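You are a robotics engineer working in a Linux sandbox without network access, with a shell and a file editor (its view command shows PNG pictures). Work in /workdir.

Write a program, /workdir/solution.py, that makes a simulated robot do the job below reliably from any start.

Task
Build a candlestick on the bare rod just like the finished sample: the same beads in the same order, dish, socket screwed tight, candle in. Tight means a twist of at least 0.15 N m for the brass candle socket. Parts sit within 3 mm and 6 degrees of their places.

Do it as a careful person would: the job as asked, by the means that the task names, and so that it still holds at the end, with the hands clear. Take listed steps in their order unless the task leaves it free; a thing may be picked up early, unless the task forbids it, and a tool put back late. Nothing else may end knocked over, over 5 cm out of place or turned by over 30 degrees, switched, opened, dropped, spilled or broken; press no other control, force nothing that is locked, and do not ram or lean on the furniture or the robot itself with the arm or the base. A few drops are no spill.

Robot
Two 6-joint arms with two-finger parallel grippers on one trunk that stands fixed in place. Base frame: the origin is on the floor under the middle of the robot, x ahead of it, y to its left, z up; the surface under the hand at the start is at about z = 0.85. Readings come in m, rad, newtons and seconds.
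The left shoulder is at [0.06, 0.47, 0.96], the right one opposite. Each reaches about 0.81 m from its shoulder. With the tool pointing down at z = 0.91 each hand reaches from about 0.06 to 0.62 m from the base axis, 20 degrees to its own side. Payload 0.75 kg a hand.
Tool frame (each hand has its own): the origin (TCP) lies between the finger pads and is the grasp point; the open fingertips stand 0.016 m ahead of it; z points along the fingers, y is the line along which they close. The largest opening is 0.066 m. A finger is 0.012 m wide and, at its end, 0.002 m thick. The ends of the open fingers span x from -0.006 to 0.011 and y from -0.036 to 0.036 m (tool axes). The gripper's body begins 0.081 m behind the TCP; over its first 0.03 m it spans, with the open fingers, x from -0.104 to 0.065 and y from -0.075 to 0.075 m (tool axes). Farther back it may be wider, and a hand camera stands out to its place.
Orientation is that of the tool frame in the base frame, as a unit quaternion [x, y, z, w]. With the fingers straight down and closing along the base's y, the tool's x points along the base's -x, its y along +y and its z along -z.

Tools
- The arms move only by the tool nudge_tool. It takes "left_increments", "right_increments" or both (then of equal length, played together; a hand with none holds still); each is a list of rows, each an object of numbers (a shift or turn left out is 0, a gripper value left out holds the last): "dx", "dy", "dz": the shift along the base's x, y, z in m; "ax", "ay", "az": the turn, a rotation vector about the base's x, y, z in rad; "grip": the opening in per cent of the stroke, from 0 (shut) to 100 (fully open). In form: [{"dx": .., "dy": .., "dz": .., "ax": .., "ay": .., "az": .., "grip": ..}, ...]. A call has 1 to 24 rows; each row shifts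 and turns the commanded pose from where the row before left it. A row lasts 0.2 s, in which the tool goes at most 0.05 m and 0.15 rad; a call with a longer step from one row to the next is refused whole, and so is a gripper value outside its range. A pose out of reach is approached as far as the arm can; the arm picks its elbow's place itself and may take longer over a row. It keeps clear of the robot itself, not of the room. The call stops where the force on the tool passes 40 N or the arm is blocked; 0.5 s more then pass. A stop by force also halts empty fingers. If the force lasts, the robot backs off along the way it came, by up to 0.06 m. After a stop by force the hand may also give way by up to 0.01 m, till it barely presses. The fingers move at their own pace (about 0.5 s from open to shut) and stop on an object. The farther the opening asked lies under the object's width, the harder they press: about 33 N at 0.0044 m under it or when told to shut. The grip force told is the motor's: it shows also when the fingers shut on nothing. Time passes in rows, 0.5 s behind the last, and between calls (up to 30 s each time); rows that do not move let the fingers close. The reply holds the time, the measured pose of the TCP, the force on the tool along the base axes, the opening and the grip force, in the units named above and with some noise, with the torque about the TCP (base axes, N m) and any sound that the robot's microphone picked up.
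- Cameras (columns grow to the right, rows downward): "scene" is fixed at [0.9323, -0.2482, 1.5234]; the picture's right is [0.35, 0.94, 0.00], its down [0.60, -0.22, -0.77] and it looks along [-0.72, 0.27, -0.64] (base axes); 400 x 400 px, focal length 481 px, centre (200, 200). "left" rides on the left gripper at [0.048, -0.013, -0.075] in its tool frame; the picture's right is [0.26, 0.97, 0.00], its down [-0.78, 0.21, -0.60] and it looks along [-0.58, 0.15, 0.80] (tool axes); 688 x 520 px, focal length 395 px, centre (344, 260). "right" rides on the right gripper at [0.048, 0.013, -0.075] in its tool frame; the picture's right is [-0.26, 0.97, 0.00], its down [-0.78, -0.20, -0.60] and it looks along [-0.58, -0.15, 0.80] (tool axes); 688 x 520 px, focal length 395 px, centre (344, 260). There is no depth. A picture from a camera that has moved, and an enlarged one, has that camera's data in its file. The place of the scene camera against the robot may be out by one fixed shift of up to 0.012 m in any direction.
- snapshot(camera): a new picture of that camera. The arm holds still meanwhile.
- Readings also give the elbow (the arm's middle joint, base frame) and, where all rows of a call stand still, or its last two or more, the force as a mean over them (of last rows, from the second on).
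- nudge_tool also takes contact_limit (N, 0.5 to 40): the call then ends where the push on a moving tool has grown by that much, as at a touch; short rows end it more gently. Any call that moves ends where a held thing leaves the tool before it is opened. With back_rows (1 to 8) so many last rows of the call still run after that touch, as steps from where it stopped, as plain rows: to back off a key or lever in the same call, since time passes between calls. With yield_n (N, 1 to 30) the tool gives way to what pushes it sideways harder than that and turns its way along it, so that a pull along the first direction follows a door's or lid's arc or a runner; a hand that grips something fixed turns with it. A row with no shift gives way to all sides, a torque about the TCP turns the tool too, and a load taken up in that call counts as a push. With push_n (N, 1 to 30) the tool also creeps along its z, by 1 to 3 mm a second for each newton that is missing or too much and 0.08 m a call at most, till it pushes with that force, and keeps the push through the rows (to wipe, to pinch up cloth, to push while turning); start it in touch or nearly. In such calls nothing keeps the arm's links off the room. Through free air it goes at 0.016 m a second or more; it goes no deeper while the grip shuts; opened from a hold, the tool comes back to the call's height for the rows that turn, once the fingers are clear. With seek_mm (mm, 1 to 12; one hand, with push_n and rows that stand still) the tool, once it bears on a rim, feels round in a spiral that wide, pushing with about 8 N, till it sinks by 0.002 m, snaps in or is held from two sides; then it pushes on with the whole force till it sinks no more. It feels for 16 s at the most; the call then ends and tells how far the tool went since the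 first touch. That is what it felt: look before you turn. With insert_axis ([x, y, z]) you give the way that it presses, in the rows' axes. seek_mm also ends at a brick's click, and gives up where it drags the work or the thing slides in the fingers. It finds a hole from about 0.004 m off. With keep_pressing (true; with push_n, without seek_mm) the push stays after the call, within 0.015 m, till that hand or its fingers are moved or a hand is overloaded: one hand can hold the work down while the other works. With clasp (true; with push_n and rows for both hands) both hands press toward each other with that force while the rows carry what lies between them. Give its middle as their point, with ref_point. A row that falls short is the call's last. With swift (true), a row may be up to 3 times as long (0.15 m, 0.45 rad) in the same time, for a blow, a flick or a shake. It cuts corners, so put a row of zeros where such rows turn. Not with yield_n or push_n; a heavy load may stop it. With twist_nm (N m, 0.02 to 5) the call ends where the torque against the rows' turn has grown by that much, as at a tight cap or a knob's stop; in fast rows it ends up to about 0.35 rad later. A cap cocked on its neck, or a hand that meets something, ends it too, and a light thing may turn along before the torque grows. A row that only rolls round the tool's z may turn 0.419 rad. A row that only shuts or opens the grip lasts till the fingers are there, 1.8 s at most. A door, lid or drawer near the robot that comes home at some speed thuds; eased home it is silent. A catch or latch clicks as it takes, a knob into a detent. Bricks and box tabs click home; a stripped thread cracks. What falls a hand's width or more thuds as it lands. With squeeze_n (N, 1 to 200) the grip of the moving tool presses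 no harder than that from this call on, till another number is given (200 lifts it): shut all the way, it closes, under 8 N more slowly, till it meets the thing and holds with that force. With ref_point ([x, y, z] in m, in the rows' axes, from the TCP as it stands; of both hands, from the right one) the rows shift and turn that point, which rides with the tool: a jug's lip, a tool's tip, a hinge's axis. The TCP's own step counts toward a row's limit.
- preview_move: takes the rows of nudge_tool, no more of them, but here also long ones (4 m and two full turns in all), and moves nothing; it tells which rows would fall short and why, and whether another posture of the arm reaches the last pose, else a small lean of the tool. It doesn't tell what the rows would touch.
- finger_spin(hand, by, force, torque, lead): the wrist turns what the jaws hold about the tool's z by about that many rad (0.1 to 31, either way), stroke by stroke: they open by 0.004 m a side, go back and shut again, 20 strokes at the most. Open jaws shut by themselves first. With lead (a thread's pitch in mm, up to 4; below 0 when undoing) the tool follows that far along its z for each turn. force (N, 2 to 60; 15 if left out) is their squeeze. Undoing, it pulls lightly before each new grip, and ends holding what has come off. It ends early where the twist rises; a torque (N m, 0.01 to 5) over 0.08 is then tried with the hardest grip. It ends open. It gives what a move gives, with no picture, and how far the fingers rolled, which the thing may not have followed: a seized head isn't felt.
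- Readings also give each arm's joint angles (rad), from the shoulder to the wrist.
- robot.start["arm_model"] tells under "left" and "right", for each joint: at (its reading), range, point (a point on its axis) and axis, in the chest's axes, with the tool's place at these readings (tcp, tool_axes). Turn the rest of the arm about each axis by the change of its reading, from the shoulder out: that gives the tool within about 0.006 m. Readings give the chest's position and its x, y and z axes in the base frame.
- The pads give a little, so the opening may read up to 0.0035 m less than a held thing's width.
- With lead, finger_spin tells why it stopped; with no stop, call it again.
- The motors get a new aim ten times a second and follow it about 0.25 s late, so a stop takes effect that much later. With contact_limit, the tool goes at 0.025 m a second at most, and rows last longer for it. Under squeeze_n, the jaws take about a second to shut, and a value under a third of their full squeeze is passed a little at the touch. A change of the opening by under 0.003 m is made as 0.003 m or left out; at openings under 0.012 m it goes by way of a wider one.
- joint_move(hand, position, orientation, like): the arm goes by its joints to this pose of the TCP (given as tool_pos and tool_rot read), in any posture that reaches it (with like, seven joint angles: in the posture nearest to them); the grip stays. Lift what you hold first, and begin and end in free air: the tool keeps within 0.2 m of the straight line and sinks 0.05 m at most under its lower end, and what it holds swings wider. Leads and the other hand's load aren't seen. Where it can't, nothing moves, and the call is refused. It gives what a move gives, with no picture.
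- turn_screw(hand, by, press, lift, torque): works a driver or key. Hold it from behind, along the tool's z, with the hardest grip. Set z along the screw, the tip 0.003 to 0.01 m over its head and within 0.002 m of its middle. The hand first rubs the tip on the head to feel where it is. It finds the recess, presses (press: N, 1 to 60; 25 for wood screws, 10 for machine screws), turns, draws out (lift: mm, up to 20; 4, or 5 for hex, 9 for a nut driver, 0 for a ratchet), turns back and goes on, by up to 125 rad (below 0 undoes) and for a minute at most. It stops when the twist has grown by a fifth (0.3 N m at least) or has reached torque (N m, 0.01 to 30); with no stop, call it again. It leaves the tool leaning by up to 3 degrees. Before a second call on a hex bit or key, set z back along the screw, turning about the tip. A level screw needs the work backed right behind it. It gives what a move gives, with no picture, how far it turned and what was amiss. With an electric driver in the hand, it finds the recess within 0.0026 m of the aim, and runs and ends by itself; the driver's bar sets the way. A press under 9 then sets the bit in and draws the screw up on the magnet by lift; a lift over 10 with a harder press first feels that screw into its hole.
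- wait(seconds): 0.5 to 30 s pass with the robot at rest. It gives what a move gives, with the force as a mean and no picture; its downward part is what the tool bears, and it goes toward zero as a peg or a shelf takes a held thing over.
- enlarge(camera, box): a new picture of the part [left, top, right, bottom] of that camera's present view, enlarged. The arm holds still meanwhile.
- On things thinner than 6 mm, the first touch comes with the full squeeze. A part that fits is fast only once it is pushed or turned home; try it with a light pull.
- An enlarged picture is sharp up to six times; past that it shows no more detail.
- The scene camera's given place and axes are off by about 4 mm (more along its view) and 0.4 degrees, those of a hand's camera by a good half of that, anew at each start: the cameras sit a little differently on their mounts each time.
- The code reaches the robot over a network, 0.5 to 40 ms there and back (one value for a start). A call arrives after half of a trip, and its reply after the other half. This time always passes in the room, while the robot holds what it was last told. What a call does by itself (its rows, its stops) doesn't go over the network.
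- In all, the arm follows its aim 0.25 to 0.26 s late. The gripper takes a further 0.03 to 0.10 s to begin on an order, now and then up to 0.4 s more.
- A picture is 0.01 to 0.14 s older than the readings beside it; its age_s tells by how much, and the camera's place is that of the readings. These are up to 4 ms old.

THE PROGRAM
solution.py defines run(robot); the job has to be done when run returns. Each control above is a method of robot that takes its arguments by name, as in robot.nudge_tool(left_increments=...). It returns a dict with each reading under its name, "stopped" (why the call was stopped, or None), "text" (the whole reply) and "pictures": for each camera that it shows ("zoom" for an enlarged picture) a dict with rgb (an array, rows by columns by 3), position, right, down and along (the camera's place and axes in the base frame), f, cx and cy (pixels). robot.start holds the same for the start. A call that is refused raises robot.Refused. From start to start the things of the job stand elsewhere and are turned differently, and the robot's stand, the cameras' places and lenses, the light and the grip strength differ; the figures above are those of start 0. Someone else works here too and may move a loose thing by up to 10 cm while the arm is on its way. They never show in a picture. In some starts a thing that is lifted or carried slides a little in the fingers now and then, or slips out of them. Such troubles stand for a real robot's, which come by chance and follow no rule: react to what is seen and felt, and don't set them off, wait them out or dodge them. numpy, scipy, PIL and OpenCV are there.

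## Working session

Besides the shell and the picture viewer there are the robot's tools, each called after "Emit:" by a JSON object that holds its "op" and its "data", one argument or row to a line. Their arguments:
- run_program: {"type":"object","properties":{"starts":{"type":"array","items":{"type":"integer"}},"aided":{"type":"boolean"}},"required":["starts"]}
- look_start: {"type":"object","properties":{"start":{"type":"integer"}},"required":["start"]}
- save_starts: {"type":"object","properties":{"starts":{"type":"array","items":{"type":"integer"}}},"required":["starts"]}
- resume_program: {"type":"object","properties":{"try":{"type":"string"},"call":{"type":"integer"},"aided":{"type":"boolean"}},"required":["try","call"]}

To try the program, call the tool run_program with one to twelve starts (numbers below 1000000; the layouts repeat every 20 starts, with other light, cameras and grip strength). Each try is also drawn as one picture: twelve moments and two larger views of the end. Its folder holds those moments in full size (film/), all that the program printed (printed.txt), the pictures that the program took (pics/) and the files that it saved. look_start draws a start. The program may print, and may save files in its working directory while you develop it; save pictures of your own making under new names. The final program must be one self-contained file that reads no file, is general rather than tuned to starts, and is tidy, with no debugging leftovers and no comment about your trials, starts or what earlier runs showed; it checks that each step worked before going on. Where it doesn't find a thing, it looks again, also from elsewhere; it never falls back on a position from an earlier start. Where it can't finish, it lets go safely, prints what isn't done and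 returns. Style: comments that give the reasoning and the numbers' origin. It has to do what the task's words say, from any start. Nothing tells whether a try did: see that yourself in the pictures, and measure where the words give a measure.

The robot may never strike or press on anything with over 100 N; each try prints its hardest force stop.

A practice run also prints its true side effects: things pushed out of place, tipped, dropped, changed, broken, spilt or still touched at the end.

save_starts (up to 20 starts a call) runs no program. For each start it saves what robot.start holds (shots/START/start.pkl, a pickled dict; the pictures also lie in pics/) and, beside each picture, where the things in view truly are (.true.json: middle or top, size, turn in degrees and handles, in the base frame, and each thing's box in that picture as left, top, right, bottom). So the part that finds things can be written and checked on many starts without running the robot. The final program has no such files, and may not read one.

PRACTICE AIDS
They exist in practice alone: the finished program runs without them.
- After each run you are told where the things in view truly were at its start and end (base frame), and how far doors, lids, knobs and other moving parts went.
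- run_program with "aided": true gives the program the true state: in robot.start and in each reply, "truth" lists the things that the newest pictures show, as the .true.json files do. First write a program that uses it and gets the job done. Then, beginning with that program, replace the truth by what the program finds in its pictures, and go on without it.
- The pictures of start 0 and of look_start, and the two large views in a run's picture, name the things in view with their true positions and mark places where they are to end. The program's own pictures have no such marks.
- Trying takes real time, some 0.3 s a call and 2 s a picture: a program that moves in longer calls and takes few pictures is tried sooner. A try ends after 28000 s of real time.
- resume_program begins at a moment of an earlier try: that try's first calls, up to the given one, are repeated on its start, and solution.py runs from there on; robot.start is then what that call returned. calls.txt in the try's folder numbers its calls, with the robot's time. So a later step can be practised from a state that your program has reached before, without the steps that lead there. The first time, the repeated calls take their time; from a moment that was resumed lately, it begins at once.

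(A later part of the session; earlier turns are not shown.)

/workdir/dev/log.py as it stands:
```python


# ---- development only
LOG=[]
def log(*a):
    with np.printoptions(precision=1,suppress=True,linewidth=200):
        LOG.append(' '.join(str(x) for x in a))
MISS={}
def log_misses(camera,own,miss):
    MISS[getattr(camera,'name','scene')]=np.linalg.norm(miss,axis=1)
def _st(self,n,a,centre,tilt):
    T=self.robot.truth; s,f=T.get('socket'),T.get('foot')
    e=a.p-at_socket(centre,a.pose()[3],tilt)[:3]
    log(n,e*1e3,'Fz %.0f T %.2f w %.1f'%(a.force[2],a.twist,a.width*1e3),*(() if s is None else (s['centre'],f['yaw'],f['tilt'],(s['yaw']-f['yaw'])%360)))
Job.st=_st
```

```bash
                with contextlib.suppress(Setback):
                    self.back_off(arm)
                    break

    def persist(self, step, *arguments, tries=3):
        """Does a step, and begins it anew after a setback."""
        lost = False
        for _ in range(tries):
            try:
                if lost:
                    self.room.foot = self.find_foot(self.room.level(), self.room.sample)
                return step(*arguments)
            except Setback as setback:
                log("SETBACK", step.__name__, arguments[:1], setback, self.robot.n)  #DEV
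                reason, lost = str(setback), isinstance(setback, Lost)
                self.clear_hands()
        raise GiveUp(reason)

    def put_on(self, kind):
        """Brings a part to its place from wherever it is, and sees that it sits there."""
        room = self.room
        room.check()
        if self.holder():
            self.failures += 1
            if self.failures % 3 == 0:          # a new grip may do better
                self.put_away(self.holder())
        if self.holder() or kind in room.things or not self.locate(kind):
            room.built = [other for other in room.built if other != kind]
            self.mount(self.holder() or self.fetch(kind))
            if not self.locate(kind):
                raise Setback("it has fallen off")
        if kind not in room.built:
            room.built.append(kind)
        if kind == "socket":
            self.screw()
        log("DONE", kind, self.robot.n, self.robot.clock)  #DEV

    def build(self):
        self.persist(self.clear_view)
        self.persist(self.survey)
        for arm in self.arms[::-1]:
            self.persist(self.learn_errors, arm)
        self.persist(self.survey)
        self.to_do = self.persist(self.read_order, self.room.sample) + self.to_do[1:]
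        for kind in self.to_do:                 # a part that isn't known can't be kept clear of
            if kind not in self.room.things:
                self.persist(self.locate, kind)
        while self.to_do:
            self.persist(self.put_on, self.to_do[0], tries=10)
            self.to_do.pop(0)

    def wind_up(self):
        """Puts down what is still held, and takes the hands out of the way."""
        with contextlib.suppress(GiveUp):
            if self.holder():
                self.persist(self.put_away, self.holder())
            for arm in self.arms:
                self.persist(self.park, arm)
''')
edit(p,('''        self.doubts = []  ''','''        self.to_do = ["beads", "dish", "socket", "candle"]
        self.failures = 0       # how often a held part has failed to go on
        self.doubts = []  '''))
E
cat > src/p7_run.py <<'E'


def run(robot):
    job = Job(robot)
    try:
        job.build()
    except Exception as reason:         # whatever has gone wrong, the hands have to come clear
        import traceback; log(traceback.format_exc())  #DEV
        print("Stopped: %s. Not done: %s." % (reason, ", ".join(map(name_of, job.to_do))))
        job.clear_hands()
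    job.wind_up()
    for doubt in job.doubts:
        print("Not confirmed: %s." % doubt)
E
cat > dev/e16.py <<'E'
_run=run
def run(robot):
    import traceback,time
    robot=Rec(robot); t0=time.time()
    try: _run(robot)
    except Exception: log(traceback.format_exc()); print('EXC')
    finally:
        log('real %.0f s cpu %.0f'%(time.time()-t0,time.process_time()))
        robot.save(); open('log.txt','w').write('\n'.join(LOG))
E
dev/mk.sh dev/e16.py; python3 -m pyflakes solution.py 2>&1 | head; cat dev/p1.py dev/fake.py dev/d4.py
```

```text
python3.13: No module named pyflakes
# offline: planning over the 20 layouts
exec(open('/workdir/dev/fake.py').read())
exec(open('/workdir/dev/l1.py').read().split('if __name__')[0])
import sys
for s in (range(20) if len(sys.argv)<2 else map(int,sys.argv[1:])):
    T,cups=layout(s); job=Job(Fake(s)); room=job.room; t0=time.time(); LOG.clear()
    for k,t in T.items():
        c=np.array(t['centre'])
        if k in('foot','sample'): setattr(room,k,Thing('foot',np.r_[c[:2],TABLE+.012]))
        else: room.things[k]=Thing(k,c)
    room.cups=[Thing('cup',c['centre']) for c in cups]
    room.ground=cv2.convexHull(np.float32([t.centre[:2] for t in [*room.things.values(),room.foot,room.sample]]))
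    o='%2d'%s
    for k in ['teal','yellow','purple','pink','black','orange','green','dish','socket','candle']:
        if k not in room.things: o+=' ?'+k; room.built.append(k); continue
        th=room.things[k]; m,arm,tilt,yaw=job.best_carry(th,lambda a,t:job.at_rod(a,k,t)[0])
        if m==-np.inf: o+=' %s:RELAY'%k[:2]
        else:
            o+=' %s:%s%.2g/%.1f'%(k[:2],arm.name[0],tilt,m)
            sh=th.shape; g=holding(sh,th.centre,yaw,tilt)
            hov=holding(sh,room.top()+(sh.height/2+hover_gap(sh,tilt)+.005)*UP,job.at_rod(arm,k,tilt)[1],tilt)
            def setp(p): arm.p,arm.R=place_and_axes(p); arm.width=jaw_width(sh)
            n=len(LOG)
            try:
                setp(PARK[arm.name]); job.way_to(arm,moved(g,back=.05))
                setp(moved(hov,away=.05,up=-.1)); job.way_to(arm,moved(g,back=.05))
                setp(g); arm.width=2*sh.radius; arm.load=Thing(k,arm.R.T@(th.centre-arm.p),arm.R.T@UP); arm.p=arm.p+.04*UP; del room.things[k]
                job.way_to(arm,hov)
            except Setback:
                o+='(NOWAY)'; print(arm.pose()*1e3,hov*1e3,room.sample.centre*1e3,room.foot.centre*1e3,arm.load is not None,clearance(arm,np.array([arm.pose(),hov,moved(g,back=.05)]),cloud_of(arm),room.obstacles())*1e3,reach_margin(arm,np.array([arm.pose(),hov,moved(g,back=.05)]))*1e3,[clearance(arm,moved(arm.pose(),up=u),cloud_of(arm),room.obstacles())[0].round(3) for u in np.arange(0,.2,.03)])
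            arm.load=None
            if len(LOG)>n: o+='(low%d)'%(len(LOG)-n)
        room.things.pop(k,None); room.built.append(k)
        if k=='socket':
            c=room.seat('socket'); P=[(a,t,job.swing_range(a,c,t)) for a in job.arms for t in np.arange(0,.8,.15)]
            a,t,r=max(P,key=lambda p:np.ptp(p[2])-1.5*p[1]); o+=' SCREW %s %.2f %.1f %.1f'%(a.name[0],t,*r)
    print(o,'%.0fs'%(time.time()-t0),flush=True)
exec(open('/workdir/dev/dv.py').read())
np.set_printoptions(precision=2,suppress=True,linewidth=220)
import time
class Fake:
    """scene pictures from a start picture, zooms cut from a 3x mosaic where there is one"""
    def __init__(s,n):
        f=f'/workdir/runs/010_start{n}/mosaic.pkl'; s.n=0
        if os.path.exists(f):
            M=pickle.load(open(f,'rb')); s.start=M['start']; big=M['pic']['rgb'].astype(np.float32); sm=s.start['pictures']['scene']['rgb']
            up=cv2.resize(sm,(1200,1200)).astype(np.float32)
            for y in(0,400,800):
                for x in(0,400,800):
                    t=big[y:y+400,x:x+400]; t*=np.median((up[y:y+400,x:x+400]+1)/(t+1))
            s.big=np.clip(big,0,255).astype(np.uint8)
        else:
            s.start=pickle.load(open(f'/workdir/shots/{n}/start.pkl','rb')); s.big=cv2.resize(s.start['pictures']['scene']['rgb'],(1200,1200),interpolation=cv2.INTER_CUBIC)
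    def snapshot(s,camera): return {'pictures':{camera:s.start['pictures'][camera]}}
    def enlarge(s,camera,box):
        s.n+=1; p=s.start['pictures']['scene']; k=400/(box[2]-box[0])
        M=np.array([[3/k,0,box[0]*3+1.5/k-.5],[0,3/k,box[1]*3+1.5/k-.5]])
        return {'pictures':{'zoom':dict(p,rgb=cv2.warpAffine(s.big,M,(400,400),flags=cv2.INTER_CUBIC|cv2.WARP_INVERSE_MAP),f=p['f']*k,cx=(p['cx']-box[0])*k,cy=(p['cy']-box[1])*k)}}
MOS=[20,21,27,28,29,34,35,36,38,39]
exec(open('/workdir/dev/fake.py').read())
import sys
for s in (MOS+list(range(20)) if len(sys.argv)<2 else map(int,sys.argv[1:])):
    T=shot_truth(s); rb=Fake(s); room=Room(rb); t0=time.time(); LOG.clear()
    room.survey(); o='%2d'%s
    F=dict(room.things,foot=room.foot,sample=room.sample)
    for k in LOOSE+('foot','sample','block'):
        if F.get(k) is None: o+=' MISS-'+k
        elif k in T and flat(F[k].centre-T[k])>0.025: o+=' WRONG-%s(%.0f)'%(k,1e3*flat(F[k].centre-T[k]))
    th=[]
    for c in('scene','left','right'): th+=json.load(open(f'/workdir/shots/{s%20}/pics/000_{c}.true.json'))['things']

    o+=' cups '+' '.join('%.0f,%.0f'%tuple(1e3*c.centre[:2]) for c in sorted(room.cups,key=lambda c:c.centre[1]))
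    print(o,'zooms',rb.n,'%.1fs'%(time.time()-t0))
    if len(sys.argv)>1: print('\n'.join(LOG))
```

```bash
cd /workdir; ls; ls dev src; wc -l src/*.py; cat dev/mk.sh; cat dev/e16.py; cat dev/sum.sh
```

```text
__pycache__
dev
pics
runs
shots
solution.py
src
start0
dev:
a1.py
a2.py
a3.py
a4.py
a5.py
a6.py
a7.py
base.py
c1.py
c10.py
c2.py
c3.py
c4.py
c5.py
c6.py
c7.py
c8.py
c9.py
cal008.pkl
ck.py
col.py
collect.py
d1.py
d2.py
d3.py
d4.py
d5.py
dv.py
e1.py
e10.py
e11.py
e12.py
e13.py
e14.py
e15.py
e16.py
e2.py
e3.py
e4.py
e5.py
e6.py
e7.py
e8.py
e9.py
f1.py
f2.py
f3.py
f4.py
f5.py
f6.py
fake.py
fits.pkl
fits_022.pkl
j1.py
j2.py
j3.py
j4.py
j5.py
j6.py
j7.py
jumps.py
k1.py
kin.py
l1.py
last.py
log.py
lst.py
lst.txt
m.png
m10.png
m17.png
m3.png
m5.png
mk.sh
mont.py
obs008.pkl
p1.py
rec.py
replay.py
s1.py
s2.py
s3.py
sc0.png
sc1.png
show.sh
sum.sh
t1.py
t2.py

src:
p1_parts.py
p2_vision.py
p3_arm.py
p4_plan.py
p5_room.py
p6_job.py
p7_run.py
   134 src/p1_parts.py
   283 src/p2_vision.py
   376 src/p3_arm.py
   134 src/p4_plan.py
   450 src/p5_room.py
   711 src/p6_job.py
    13 src/p7_run.py
  2101 total
#!/bin/bash
cd /workdir; cat src/p*.py dev/log.py dev/rec.py "$@" > solution.py; python3 -m py_compile solution.py
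_run=run
def run(robot):
    import traceback,time
    robot=Rec(robot); t0=time.time()
    try: _run(robot)
    except Exception: log(traceback.format_exc()); print('EXC')
    finally:
        log('real %.0f s cpu %.0f'%(time.time()-t0,time.process_time()))
        robot.save(); open('log.txt','w').write('\n'.join(LOG))
#!/bin/bash
for d in /workdir/runs/$1_*; do echo -n "== $(basename $d): "; grep -E "SETBACK|DONE|^real|Error|^<run_path>.*GiveUp|relay|no way|^screw" $d/log.txt | sed -E 's/DONE ([a-z]{2})[a-z]* .*/\1/' | tr '\n' ';' | cut -c1-900; echo; done
```

```bash
cd /workdir; cat src/p1_parts.py src/p2_vision.py
```

```text
import contextlib
import itertools

import cv2
import numpy as np
from scipy.optimize import least_squares
from scipy.spatial.transform import Rotation

MM = 0.001
UP = np.array([0.0, 0.0, 1.0])
TABLE = 0.85                    # the surface's height, from the robot's description
HANDS = ("left", "right")


class Setback(Exception):
    """A step didn't work out; it is to be tried anew after a fresh look."""


class Lost(Setback):
    """The candlestick isn't where it was last seen."""


class GiveUp(Exception):
    """The job can't be finished."""


# ----------------------------------------------------------------------------------------
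# The parts: all are solids of revolution. Sizes in mm, measured in close-up pictures.
# ----------------------------------------------------------------------------------------

class Shape:
    """A convex solid of revolution whose origin is the middle of its axis."""

    def __init__(self, profile, rings=(), grip=None):
        profile = np.array(profile, float) * MM
        self.height = profile[:, 1].max()
        self.radius = profile[:, 0].max()
        self.profile = profile - [0, self.height / 2]
        # Sharp circles inside the outline: radius, height, face (1 top, -1 bottom, 0 side), is a hole.
        self.rings = [(r * MM, z * MM - self.height / 2, face, hole) for r, z, face, hole in rings]
        # Height over its bottom at which the fingers take it.
        self.grip = self.height / 2 if grip is None else grip * MM
        self.reversible = np.allclose(self.profile[::-1] * [1, -1], self.profile)

    def rest(self, axis):
        """The height of its middle when it lies on the table with this axis."""
        return TABLE + np.max(self.profile @ [flat(axis), -axis[2]])


def rounded(radius, height, bulge, reach=90.0):
    """Profile whose side is an elliptic arc that stands out by `bulge`."""
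    a = np.radians(np.linspace(-reach, reach, 17))
    return np.c_[radius - bulge * (1 - np.cos(a)), height / 2 * (1 + np.sin(a) / np.sin(a[-1]))]


def bead(profile, grip=None):
    top = max(z for _, z in profile)
    return Shape(profile, [(3.6, top, 1, True), (3.6, 0, -1, True)], grip)


BALL = bead(rounded(15.5, 26, 14.7, 60.4))
RING = bead(rounded(24.45, 15, 6.9, 85))
SHAPES = {
    "teal": bead([(24.2, 0), (24.95, 0.7), (24.95, 8.9), (12.9, 20)], grip=4.5),
    "yellow": BALL, "green": BALL, "blue": BALL,
    "purple": RING, "red": RING,
    "pink": bead([(15.9, 0), (16.9, 1), (16.9, 20), (15.9, 21)]),
    "black": bead([(22.3, 0), (23.4, 1.1), (23.4, 10.9), (22.3, 12)]),
    "orange": bead([(11.9, 0), (22, 5.9), (22, 14.1), (11.9, 20)]),
    "dish": Shape([(27.4, 0), (27.85, 0.5), (27.85, 8.2)], [(3.5, 3, 1, False), (24.3, 8.2, 1, False)]),
    "socket": Shape([(8.5, 0), (13.55, 6.2), (13.75, 30)],
                    [(10.9, 28.8, 1, True), (13.75, 30, 0, False), (13.55, 6.2, 0, False)], grip=18),
    "candle": Shape([(8.2, 0), (10.45, 2.3), (10.45, 68), (7.8, 76.3), (2.5, 80)], grip=40),
    "foot": Shape([(51.5, 0), (51.9, 2), (51.9, 14.9), (50.5, 17), (30, 22), (10, 24)]),
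    "cup": Shape([(26, 0), (38.5, 83)]),
    "block": Shape([(30, 0), (30, 24)]),
}
BEADS = ("teal", "green", "blue", "purple", "red", "pink", "orange", "yellow", "black")
GREY = ("black", "foot")

# Colour of each kind once the table is balanced to white: ranges of hue (degrees),
# saturation and brightness, as they appear in sun and shade.
COLOURS = {
    "teal": ((160, 190), (0.22, 1), (0.12, 2)),
    "yellow": ((37, 56), (0.42, 1), (0.45, 2)),
    "green": ((90, 135), (0.2, 1), (0.12, 2)),
    "blue": ((212, 238), (0.28, 1), (0.15, 2)),
    "purple": ((248, 285), (0.18, 1), (0.15, 2)),
    "red": ((-6, 8), (0.35, 1), (0.25, 2)),
    "pink": ((-38, -11), (0.18, 1), (0.3, 2)),
    "orange": ((10, 23.5), (0.45, 1), (0.45, 2)),
    "black": (None, (0, 0.14), (0.1, 0.52)),
    "dish": ((185, 250), (0.04, 0.2), (0.2, 0.9)),
    "foot": (None, (0, 0.28), (0.2, 0.85)),
    "socket": ((30, 50), (0.55, 1), (0.12, 2)),
    "rod": ((30, 52), (0.45, 1), (0.15, 2)),
    "candle": ((33, 62), (0.09, 0.33), (0.45, 2)),
    "cup": ((22, 34), (0.3, 0.8), (0.15, 0.95)),
    "block": ((28, 38), (0.33, 0.55), (0.35, 1.0)),
}


def grid(xs, ys, zs):
    return np.array(list(itertools.product(xs, ys, zs)), float)


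def unit(v):
    v = np.asarray(v, float)
    return v / np.maximum(np.linalg.norm(v, axis=-1, keepdims=True), 1e-12)


def turn(rotvec):
    return Rotation.from_rotvec(rotvec).as_matrix()


def rotvec(R):
    return Rotation.from_matrix(R).as_rotvec()


def across(axis):
    """Two unit vectors at right angles to the axis and to each other."""
    e = unit(np.cross(axis, [1, 0, 0] if abs(axis[0]) < 0.9 else [0, 1, 0]))
    return e, np.cross(axis, e)


def angle(a, b):
    return float(np.arccos(np.clip(unit(a) @ unit(b), -1, 1)))


def flat(v):
    """Length of a vector's horizontal part."""
    return float(np.hypot(v[0], v[1]))


# ----------------------------------------------------------------------------------------
# Seeing: colour tells what a thing is, its outline fitted to the edges tells where it is.
# ----------------------------------------------------------------------------------------

def white_of(rgb):
    """The table's colour in a picture: the brightest fifth of its unsaturated pixels."""
    rgb = rgb.astype(np.float32)
    low, high = rgb.min(2), rgb.max(2)
    plain = (high - low < 0.2 * high) & (high < 253)
    return np.median(rgb[plain & (low >= np.percentile(low[plain], 80))], axis=0)


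def within(x, low, high, soft):
    """1 inside a range, falling to 0 over `soft` across each of its ends."""
    return np.clip(np.minimum(x - low, high - x) / soft + 0.5, 0, 1)


def pick(image, pixels):
    """An image's values at fractional pixels (an array of n x m x 2)."""
    pixels = np.asarray(pixels, np.float32)
    return cv2.remap(image, pixels[..., 0], pixels[..., 1], cv2.INTER_LINEAR,
                     borderMode=cv2.BORDER_CONSTANT, borderValue=0)


class View:
    """A picture with its camera; R has the picture's right, down and along as columns."""

    def __init__(self, picture, camera, read):
        self.camera, self.read = camera, read
        self.t, self.R = camera.camera_pose(*read)
        self.f, self.centre = picture["f"], np.array([picture["cx"], picture["cy"]]) - 0.5
        # The colour cast stays, but each picture has its own exposure. Only a picture that is
        # nearly all table is dimmed, and by under a third, so a darker "white" isn't the table.
        balanced = picture["rgb"] / camera.white
        level = max(0.7, np.percentile(balanced[::3, ::3].min(axis=2), 90))
        self.rgb = cv2.GaussianBlur((balanced / level).astype(np.float32), (0, 0), 0.7)
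        self.size = np.array(self.rgb.shape[1::-1])
        self.hsv = cv2.cvtColor(self.rgb, cv2.COLOR_RGB2HSV)
        # Edges are sought in brightness and two colour differences. Colour weighs more,
        # since shadows make edges in brightness alone.
        self.tone = cv2.transform(self.rgb, np.float32([[.33, .33, .33], [1.3, -1.3, 0], [0, 1.3, -1.3]]))
        self.free = np.ones(self.rgb.shape[:2], np.float32)     # 0 where the view is blocked
        self.likeness = {}
        self.keep()

    def keep(self):
        """What is marked as blocked so far stays so."""
        self.kept = self.free.copy()

    def clear(self):
        self.free[:] = self.kept

    def project(self, points):
        local = (np.asarray(points) - self.t) @ self.R
        return self.centre + self.f * local[..., :2] / np.maximum(local[..., 2:], 0.003)

    def depth(self, point):
        return (point - self.t) @ self.R[:, 2]

    def ray(self, pixel):
        return unit(self.R @ np.r_[(np.asarray(pixel) - self.centre) / self.f, 1])

    def shows(self, point, margin=0.0):
        u = self.project(point)
        return self.depth(point) > 0.02 and bool(np.all((u > margin) & (u < self.size - margin)))

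    def block(self, points, margin=0):
        """Marks the convex body spanned by these points as standing in the way."""
        if self.depth(points).min() < 0.005:
            return
        hull = cv2.convexHull(np.clip(self.project(points), -9000, 9000).astype(np.int32))
        cv2.fillConvexPoly(self.free, hull, 0)
        if margin:
            cv2.polylines(self.free, [hull], True, 0, int(2 * margin) + 1)

    def like(self, kind):
        """How well each pixel's colour suits a kind of thing, from 0 to 1."""
        if kind not in self.likeness:
            hue, sat, val = COLOURS[kind]
            h, s, v = cv2.split(self.hsv)
            p = within(s, sat[0] or -1, sat[1] + (sat[1] == 1), 0.02 + 0.15 * sat[0])
            p *= within(v, *val, 0.08)
            if hue:
                off = (h - np.mean(hue) + 180) % 360 - 180
                p *= within(np.abs(off), -99, np.ptp(hue) / 2, 2 + 0.1 * np.ptp(hue))
            self.likeness[kind] = p.astype(np.float32)
        return self.likeness[kind]


def circles(profile, centre, axis, count=72):
    """Points on the circles (radius, height) around an axis: circles x count x 3."""
    e, g = across(axis)
    a = np.linspace(0, 2 * np.pi, count, endpoint=False)[:, None]
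    profile = np.asarray(profile)
    return centre + profile[:, 1, None, None] * axis + profile[:, 0, None, None] * (np.cos(a) * e + np.sin(a) * g)


def border(view, points, count):
    """Evenly spaced points on the outline of a convex body, and its normals in the picture."""
    u = view.project(points)
    order = cv2.convexHull(u.astype(np.float32), returnPoints=False)[:, 0]
    order = np.r_[order, order[0]]
    sides = np.diff(u[order], axis=0)
    length = np.r_[0, np.cumsum(np.linalg.norm(sides, axis=1))]
    at = (np.arange(count) + 0.5) / count * length[-1]
    i = np.searchsorted(length, at) - 1
    part = ((at - length[i]) / (length[i + 1] - length[i]))[:, None]
    return points[order[i]] * (1 - part) + points[order[i + 1]] * part, unit(sides[i][:, ::-1] * [1, -1])


OUTLINE, HOLE, CREASE = 0, 1, 2


def model_edges(view, shape, centre, axis, inner):
    """Where a shape should show edges: points in space, normals in the picture, sorts."""
    parts = [border(view, circles(shape.profile, centre, axis).reshape(-1, 3), 110) + (OUTLINE,)]
    for r, z, face, hole in shape.rings if inner else ():
        ring, eye = circles([(r, z)], centre, axis)[0], unit(view.t - centre - z * axis)
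        points, normals = border(view, ring, 24 if r < 0.005 else 48)
        if face == 0:                   # on the side: its nearer part shows
            shown = unit(points - centre - z * axis) @ unit(eye - axis * (eye @ axis)) > 0.3
            parts.append((points[shown], normals[shown], CREASE))
        elif face * eye @ axis > 0.15:  # seen from under 9 degrees, a circle is too flat to be told
            parts.append((points, normals, HOLE if hole else CREASE))
    return (np.vstack([p[0] for p in parts]), np.vstack([p[1] for p in parts]),
            np.concatenate([np.full(len(p[0]), p[2]) for p in parts]))


def find_edges(view, kind, pixels, normals, sorts, reach):
    """For each model point: the offset to the best edge along its normal, and its merit."""
    step = max(0.7, reach / 16)
    n = int(np.ceil(reach / step)) + 5
    t = np.arange(-n, n + 1) * step
    line = pixels[:, None] + t[:, None] * normals[:, None]
    side = normals[:, None, ::-1] * [1.2, -1.2] * step
    tone = (pick(view.tone, line - side) + pick(view.tone, line) + pick(view.tone, line + side)) / 3
    slope = np.gradient(tone, axis=1)
    rise = np.linalg.norm(slope, axis=2) / (0.25 + np.minimum(tone[..., 0], 0.6))
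    colour, free = pick(view.like(kind), line), pick(view.free, line)
    k = np.arange(5, 2 * n - 4)
    inside = (colour[:, k - 3] + colour[:, k - 4] + colour[:, k - 5]) / 3
    outside = (colour[:, k + 3] + colour[:, k + 4] + colour[:, k + 5]) / 3
    brighter = slope[:, k, 0] > 0
    outline = (0.15 + 0.85 * inside) * (np.where(brighter, 1, 0.3) if kind in GREY else 1 - 0.75 * outside)
    if kind == "socket":                # at a glancing angle brass mirrors whatever is near
        outline = np.maximum(outline, 0.7)
    hole = brighter * within(tone[:, k - 3, 0], -1, 0.3, 0.25)
    suits = np.select([sorts[:, None] == OUTLINE, sorts[:, None] == HOLE], [outline, hole], 0.6)
    peak = (rise[:, k] >= rise[:, k - 1]) & (rise[:, k] > rise[:, k + 1])
    clear = np.minimum(free[:, k - 3], free[:, k + 3]) > 0.99
    merit = rise[:, k] ** 2 / (rise[:, k] ** 2 + 0.03 ** 2) * rise[:, k] ** 0.25 * 1.5 * suits * peak * clear
    best = np.argmax(merit * np.exp(-1.5 * (t[k] / reach) ** 2), axis=1)
    rows = np.arange(len(best))
    a, b, c = (rise[rows, k[best] + d] for d in (-1, 0, 1))
    offset = t[k[best]] + step * np.clip(0.5 * (a - c) / np.minimum(a - 2 * b + c, -1e-9), -0.5, 0.5)
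    return offset, np.minimum(merit[rows, best], 1), clear[:, len(k) // 2]


def edge_slopes(view, points, normals, pivot):
    """How far each edge moves along its normal (px) as the body shifts and turns."""
    local = (points - view.t) @ view.R
    pull = np.c_[normals, -np.sum(normals * local[:, :2], 1) / local[:, 2]] * view.f / local[:, 2:]
    pull = pull @ view.R.T
    return np.c_[pull, np.cross(points - pivot, pull)]


class Fit:
    """A thing's pose as fitted in one view, and how well the picture bears it out."""

    def __init__(self, centre, axis, doubt, support, seen, hole):
        self.centre, self.axis = centre, axis
        self.doubt = doubt                  # the covariance of its shift and turn, 6 x 6
        self.support = support              # share of the visible outline that has its edge
        self.seen = seen                    # share of the outline that isn't hidden
        self.hole = hole                    # share of the hole's rim that has its edge (1 if hidden)


def fit_edges(view, kind, edges_at, centre, axis, spread, reach):
    """Moves a model till its edges lie on the picture's, in ever narrower searches.

    `spread` is how far the first guess may be off (3 shifts, 3 turns), `reach` the first
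    search's width in pixels.
    """
    prior = np.diag(1 / np.asarray(spread, float) ** 2)
    moved = np.zeros(6)
    reaches = [r for r in reach * 0.6 ** np.arange(12) if r > 3.5]
    for reach in reaches[:1] + reaches + [3.5, 3, 3]:
        points, normals, sorts = edges_at(centre, axis, reach)
        offset, merit, seen = find_edges(view, kind, view.project(points), normals, sorts, reach)
        slopes = edge_slopes(view, points, normals, centre)
        change = np.zeros(6)
        for width in np.array([1, 0.5, 0.3, 0.22, 0.22]) * reach:
            # Neighbouring points err together, so each counts as good to 2 px at best.
            weight = merit / (1 + ((offset - slopes @ change) / width) ** 2) ** 2 / max(2, reach / 3) ** 2
            information = slopes.T @ (slopes * weight[:, None])
            change = np.linalg.solve(information + prior, slopes.T @ (weight * offset) - prior @ moved)
        moved += change
        centre, axis = centre + change[:3], turn(change[3:]) @ axis
    hit = (np.abs(offset - slopes @ change) < 1.6) & (merit > 0.04)
    outline, hole = seen & (sorts == OUTLINE), seen & (sorts == HOLE)
    # What the edges can't tell: the model's size is good to 0.7 %, its shape to 0.1 mm and 5 mrad.
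    doubt = np.linalg.inv(information + prior) + np.diag([1e-4 ** 2] * 3 + [0.005 ** 2] * 3)
    doubt[:3, :3] += 0.007 ** 2 * np.outer(centre - view.t, centre - view.t)
    return Fit(centre, axis, doubt, np.sum(hit & outline) / max(outline.sum(), 8),
               outline.sum() / np.sum(sorts == OUTLINE), 1 - np.sum(~hit & hole) / max(hole.sum(), 8))


def fit_part(view, kind, centre, axis=UP, shift=0.01, lean=0.002, reach=0.006):
    """Fits a part near a guessed pose; `shift`, `lean` and `reach` tell how far off that may be."""
    shape = SHAPES[kind]
    scale = view.f / max(view.depth(centre), 0.03)

    def edges_at(c, a, width):
        return model_edges(view, shape, c, a, inner=width < 0.004 * scale or width < 4)

    spread = np.r_[np.broadcast_to(shift, 3), np.broadcast_to(lean, 3)]
    return fit_edges(view, kind, edges_at, centre, axis, spread, reach * scale)


def match(view, kind, centres, axis=UP, blur=2):
    """How a part suits at each place: its colour inside the outline and just outside, and the
    share of the outline that lies on a contrast within `blur` pixels."""
    shape = SHAPES[kind]
    rays = unit(centres - view.t)
    e = unit(np.cross(rays, axis + [1e-6, 0, 0]))
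    a = np.linspace(0, 2 * np.pi, 24, endpoint=False)[:, None]
    ways = np.cos(a) * e[:, None] + np.sin(a) * np.cross(rays, e)[:, None]
    along = ways @ axis
    sideways = ways - along[..., None] * axis
    # The body's farthest point in each of these directions lies on its outline. On a straight
    # side that is an end of it, so the side's middle is taken where it is nearly as far.
    extent = np.linalg.norm(sideways, axis=2)[..., None] * shape.profile[:, 0] + along[..., None] * shape.profile[:, 1]
    farthest = extent > extent.max(axis=2, keepdims=True) - 0.0001
    r, z = (farthest @ shape.profile / farthest.sum(axis=2, keepdims=True)).transpose(2, 0, 1)
    edge = r[..., None] * unit(sideways) + z[..., None] * axis

    def mean(values, u):
        """Over the points that aren't hidden; more than half hidden counts against it."""
        free = pick(view.free, u)
        return (values * free).sum(axis=1) / np.maximum(free.sum(axis=1), 0.5 * free.shape[1])

    inner, outer, rim = (view.project(centres[:, None] + offsets)
                         for offsets in (np.hstack([0.8 * edge, 0.45 * edge]), edge + 0.005 * ways, edge))
    tone, step = cv2.blur(view.tone, (blur | 1, blur | 1)), 0.8 * blur * unit(outer - rim)
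    rise = pick(tone, rim + step) - pick(tone, rim - step)
    size = np.sum(rise ** 2, axis=2) * (rise[..., 0] > 0 if kind in GREY else 1)
    like = view.like(kind)
    return mean(pick(like, inner), inner), mean(pick(like, outer), outer), mean(size / (size + 0.01), rim)


def candidates(view, kind, allowed, count=3, axis=UP):
    """The places on the table that look most like this part, with their scores."""
    shape = SHAPES[kind]
    stride = int(np.clip(view.f / (view.t[2] - TABLE) * 0.0012, 1, 6))
    coloured = cv2.blur(view.like(kind) * view.free, (4 * stride + 1,) * 2) + (kind == "foot")
    rows, columns = np.nonzero(coloured[::stride, ::stride] > 0.15)
    rays = np.c_[(np.c_[columns, rows] * stride - view.centre) / view.f, np.ones(len(rows))] @ view.R.T
    rays = rays[rays[:, 2] < -0.1]
    centres = view.t + rays * ((shape.rest(axis) - view.t[2]) / rays[:, 2:])
    centres = centres[allowed(centres)]
    centres = centres[::len(centres) // 20000 + 1]
    if not len(centres):
        return []
    inside, outside, contrast = match(view, kind, centres, axis, max(2, stride))
    # A grey thing's shadow has its colour, so there the outline has to tell.
    colour = np.minimum(1, 2 * inside) if kind in GREY else np.clip(inside - 0.7 * outside, 0, 1)
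    return peaks(centres, colour * contrast ** (2 if kind in GREY else 0.5), 1.5 * shape.radius, 0.1, count)


def peaks(places, scores, apart, least, count):
    """The best places that lie some way apart, with their scores."""
    found, scores = [], scores.copy()
    while len(found) < count and scores.max() > least:
        best = np.argmax(scores)
        found.append((places[best], float(scores[best])))
        scores[np.linalg.norm(places - places[best], axis=1) < apart] = 0
    return found


def fuse(values, doubts):
    """The mean of some measurements, each weighted by the inverse of its covariance."""
    weights = np.linalg.inv(doubts)
    return np.linalg.solve(weights.sum(axis=0), np.einsum("nij,nj->i", weights, values))
```

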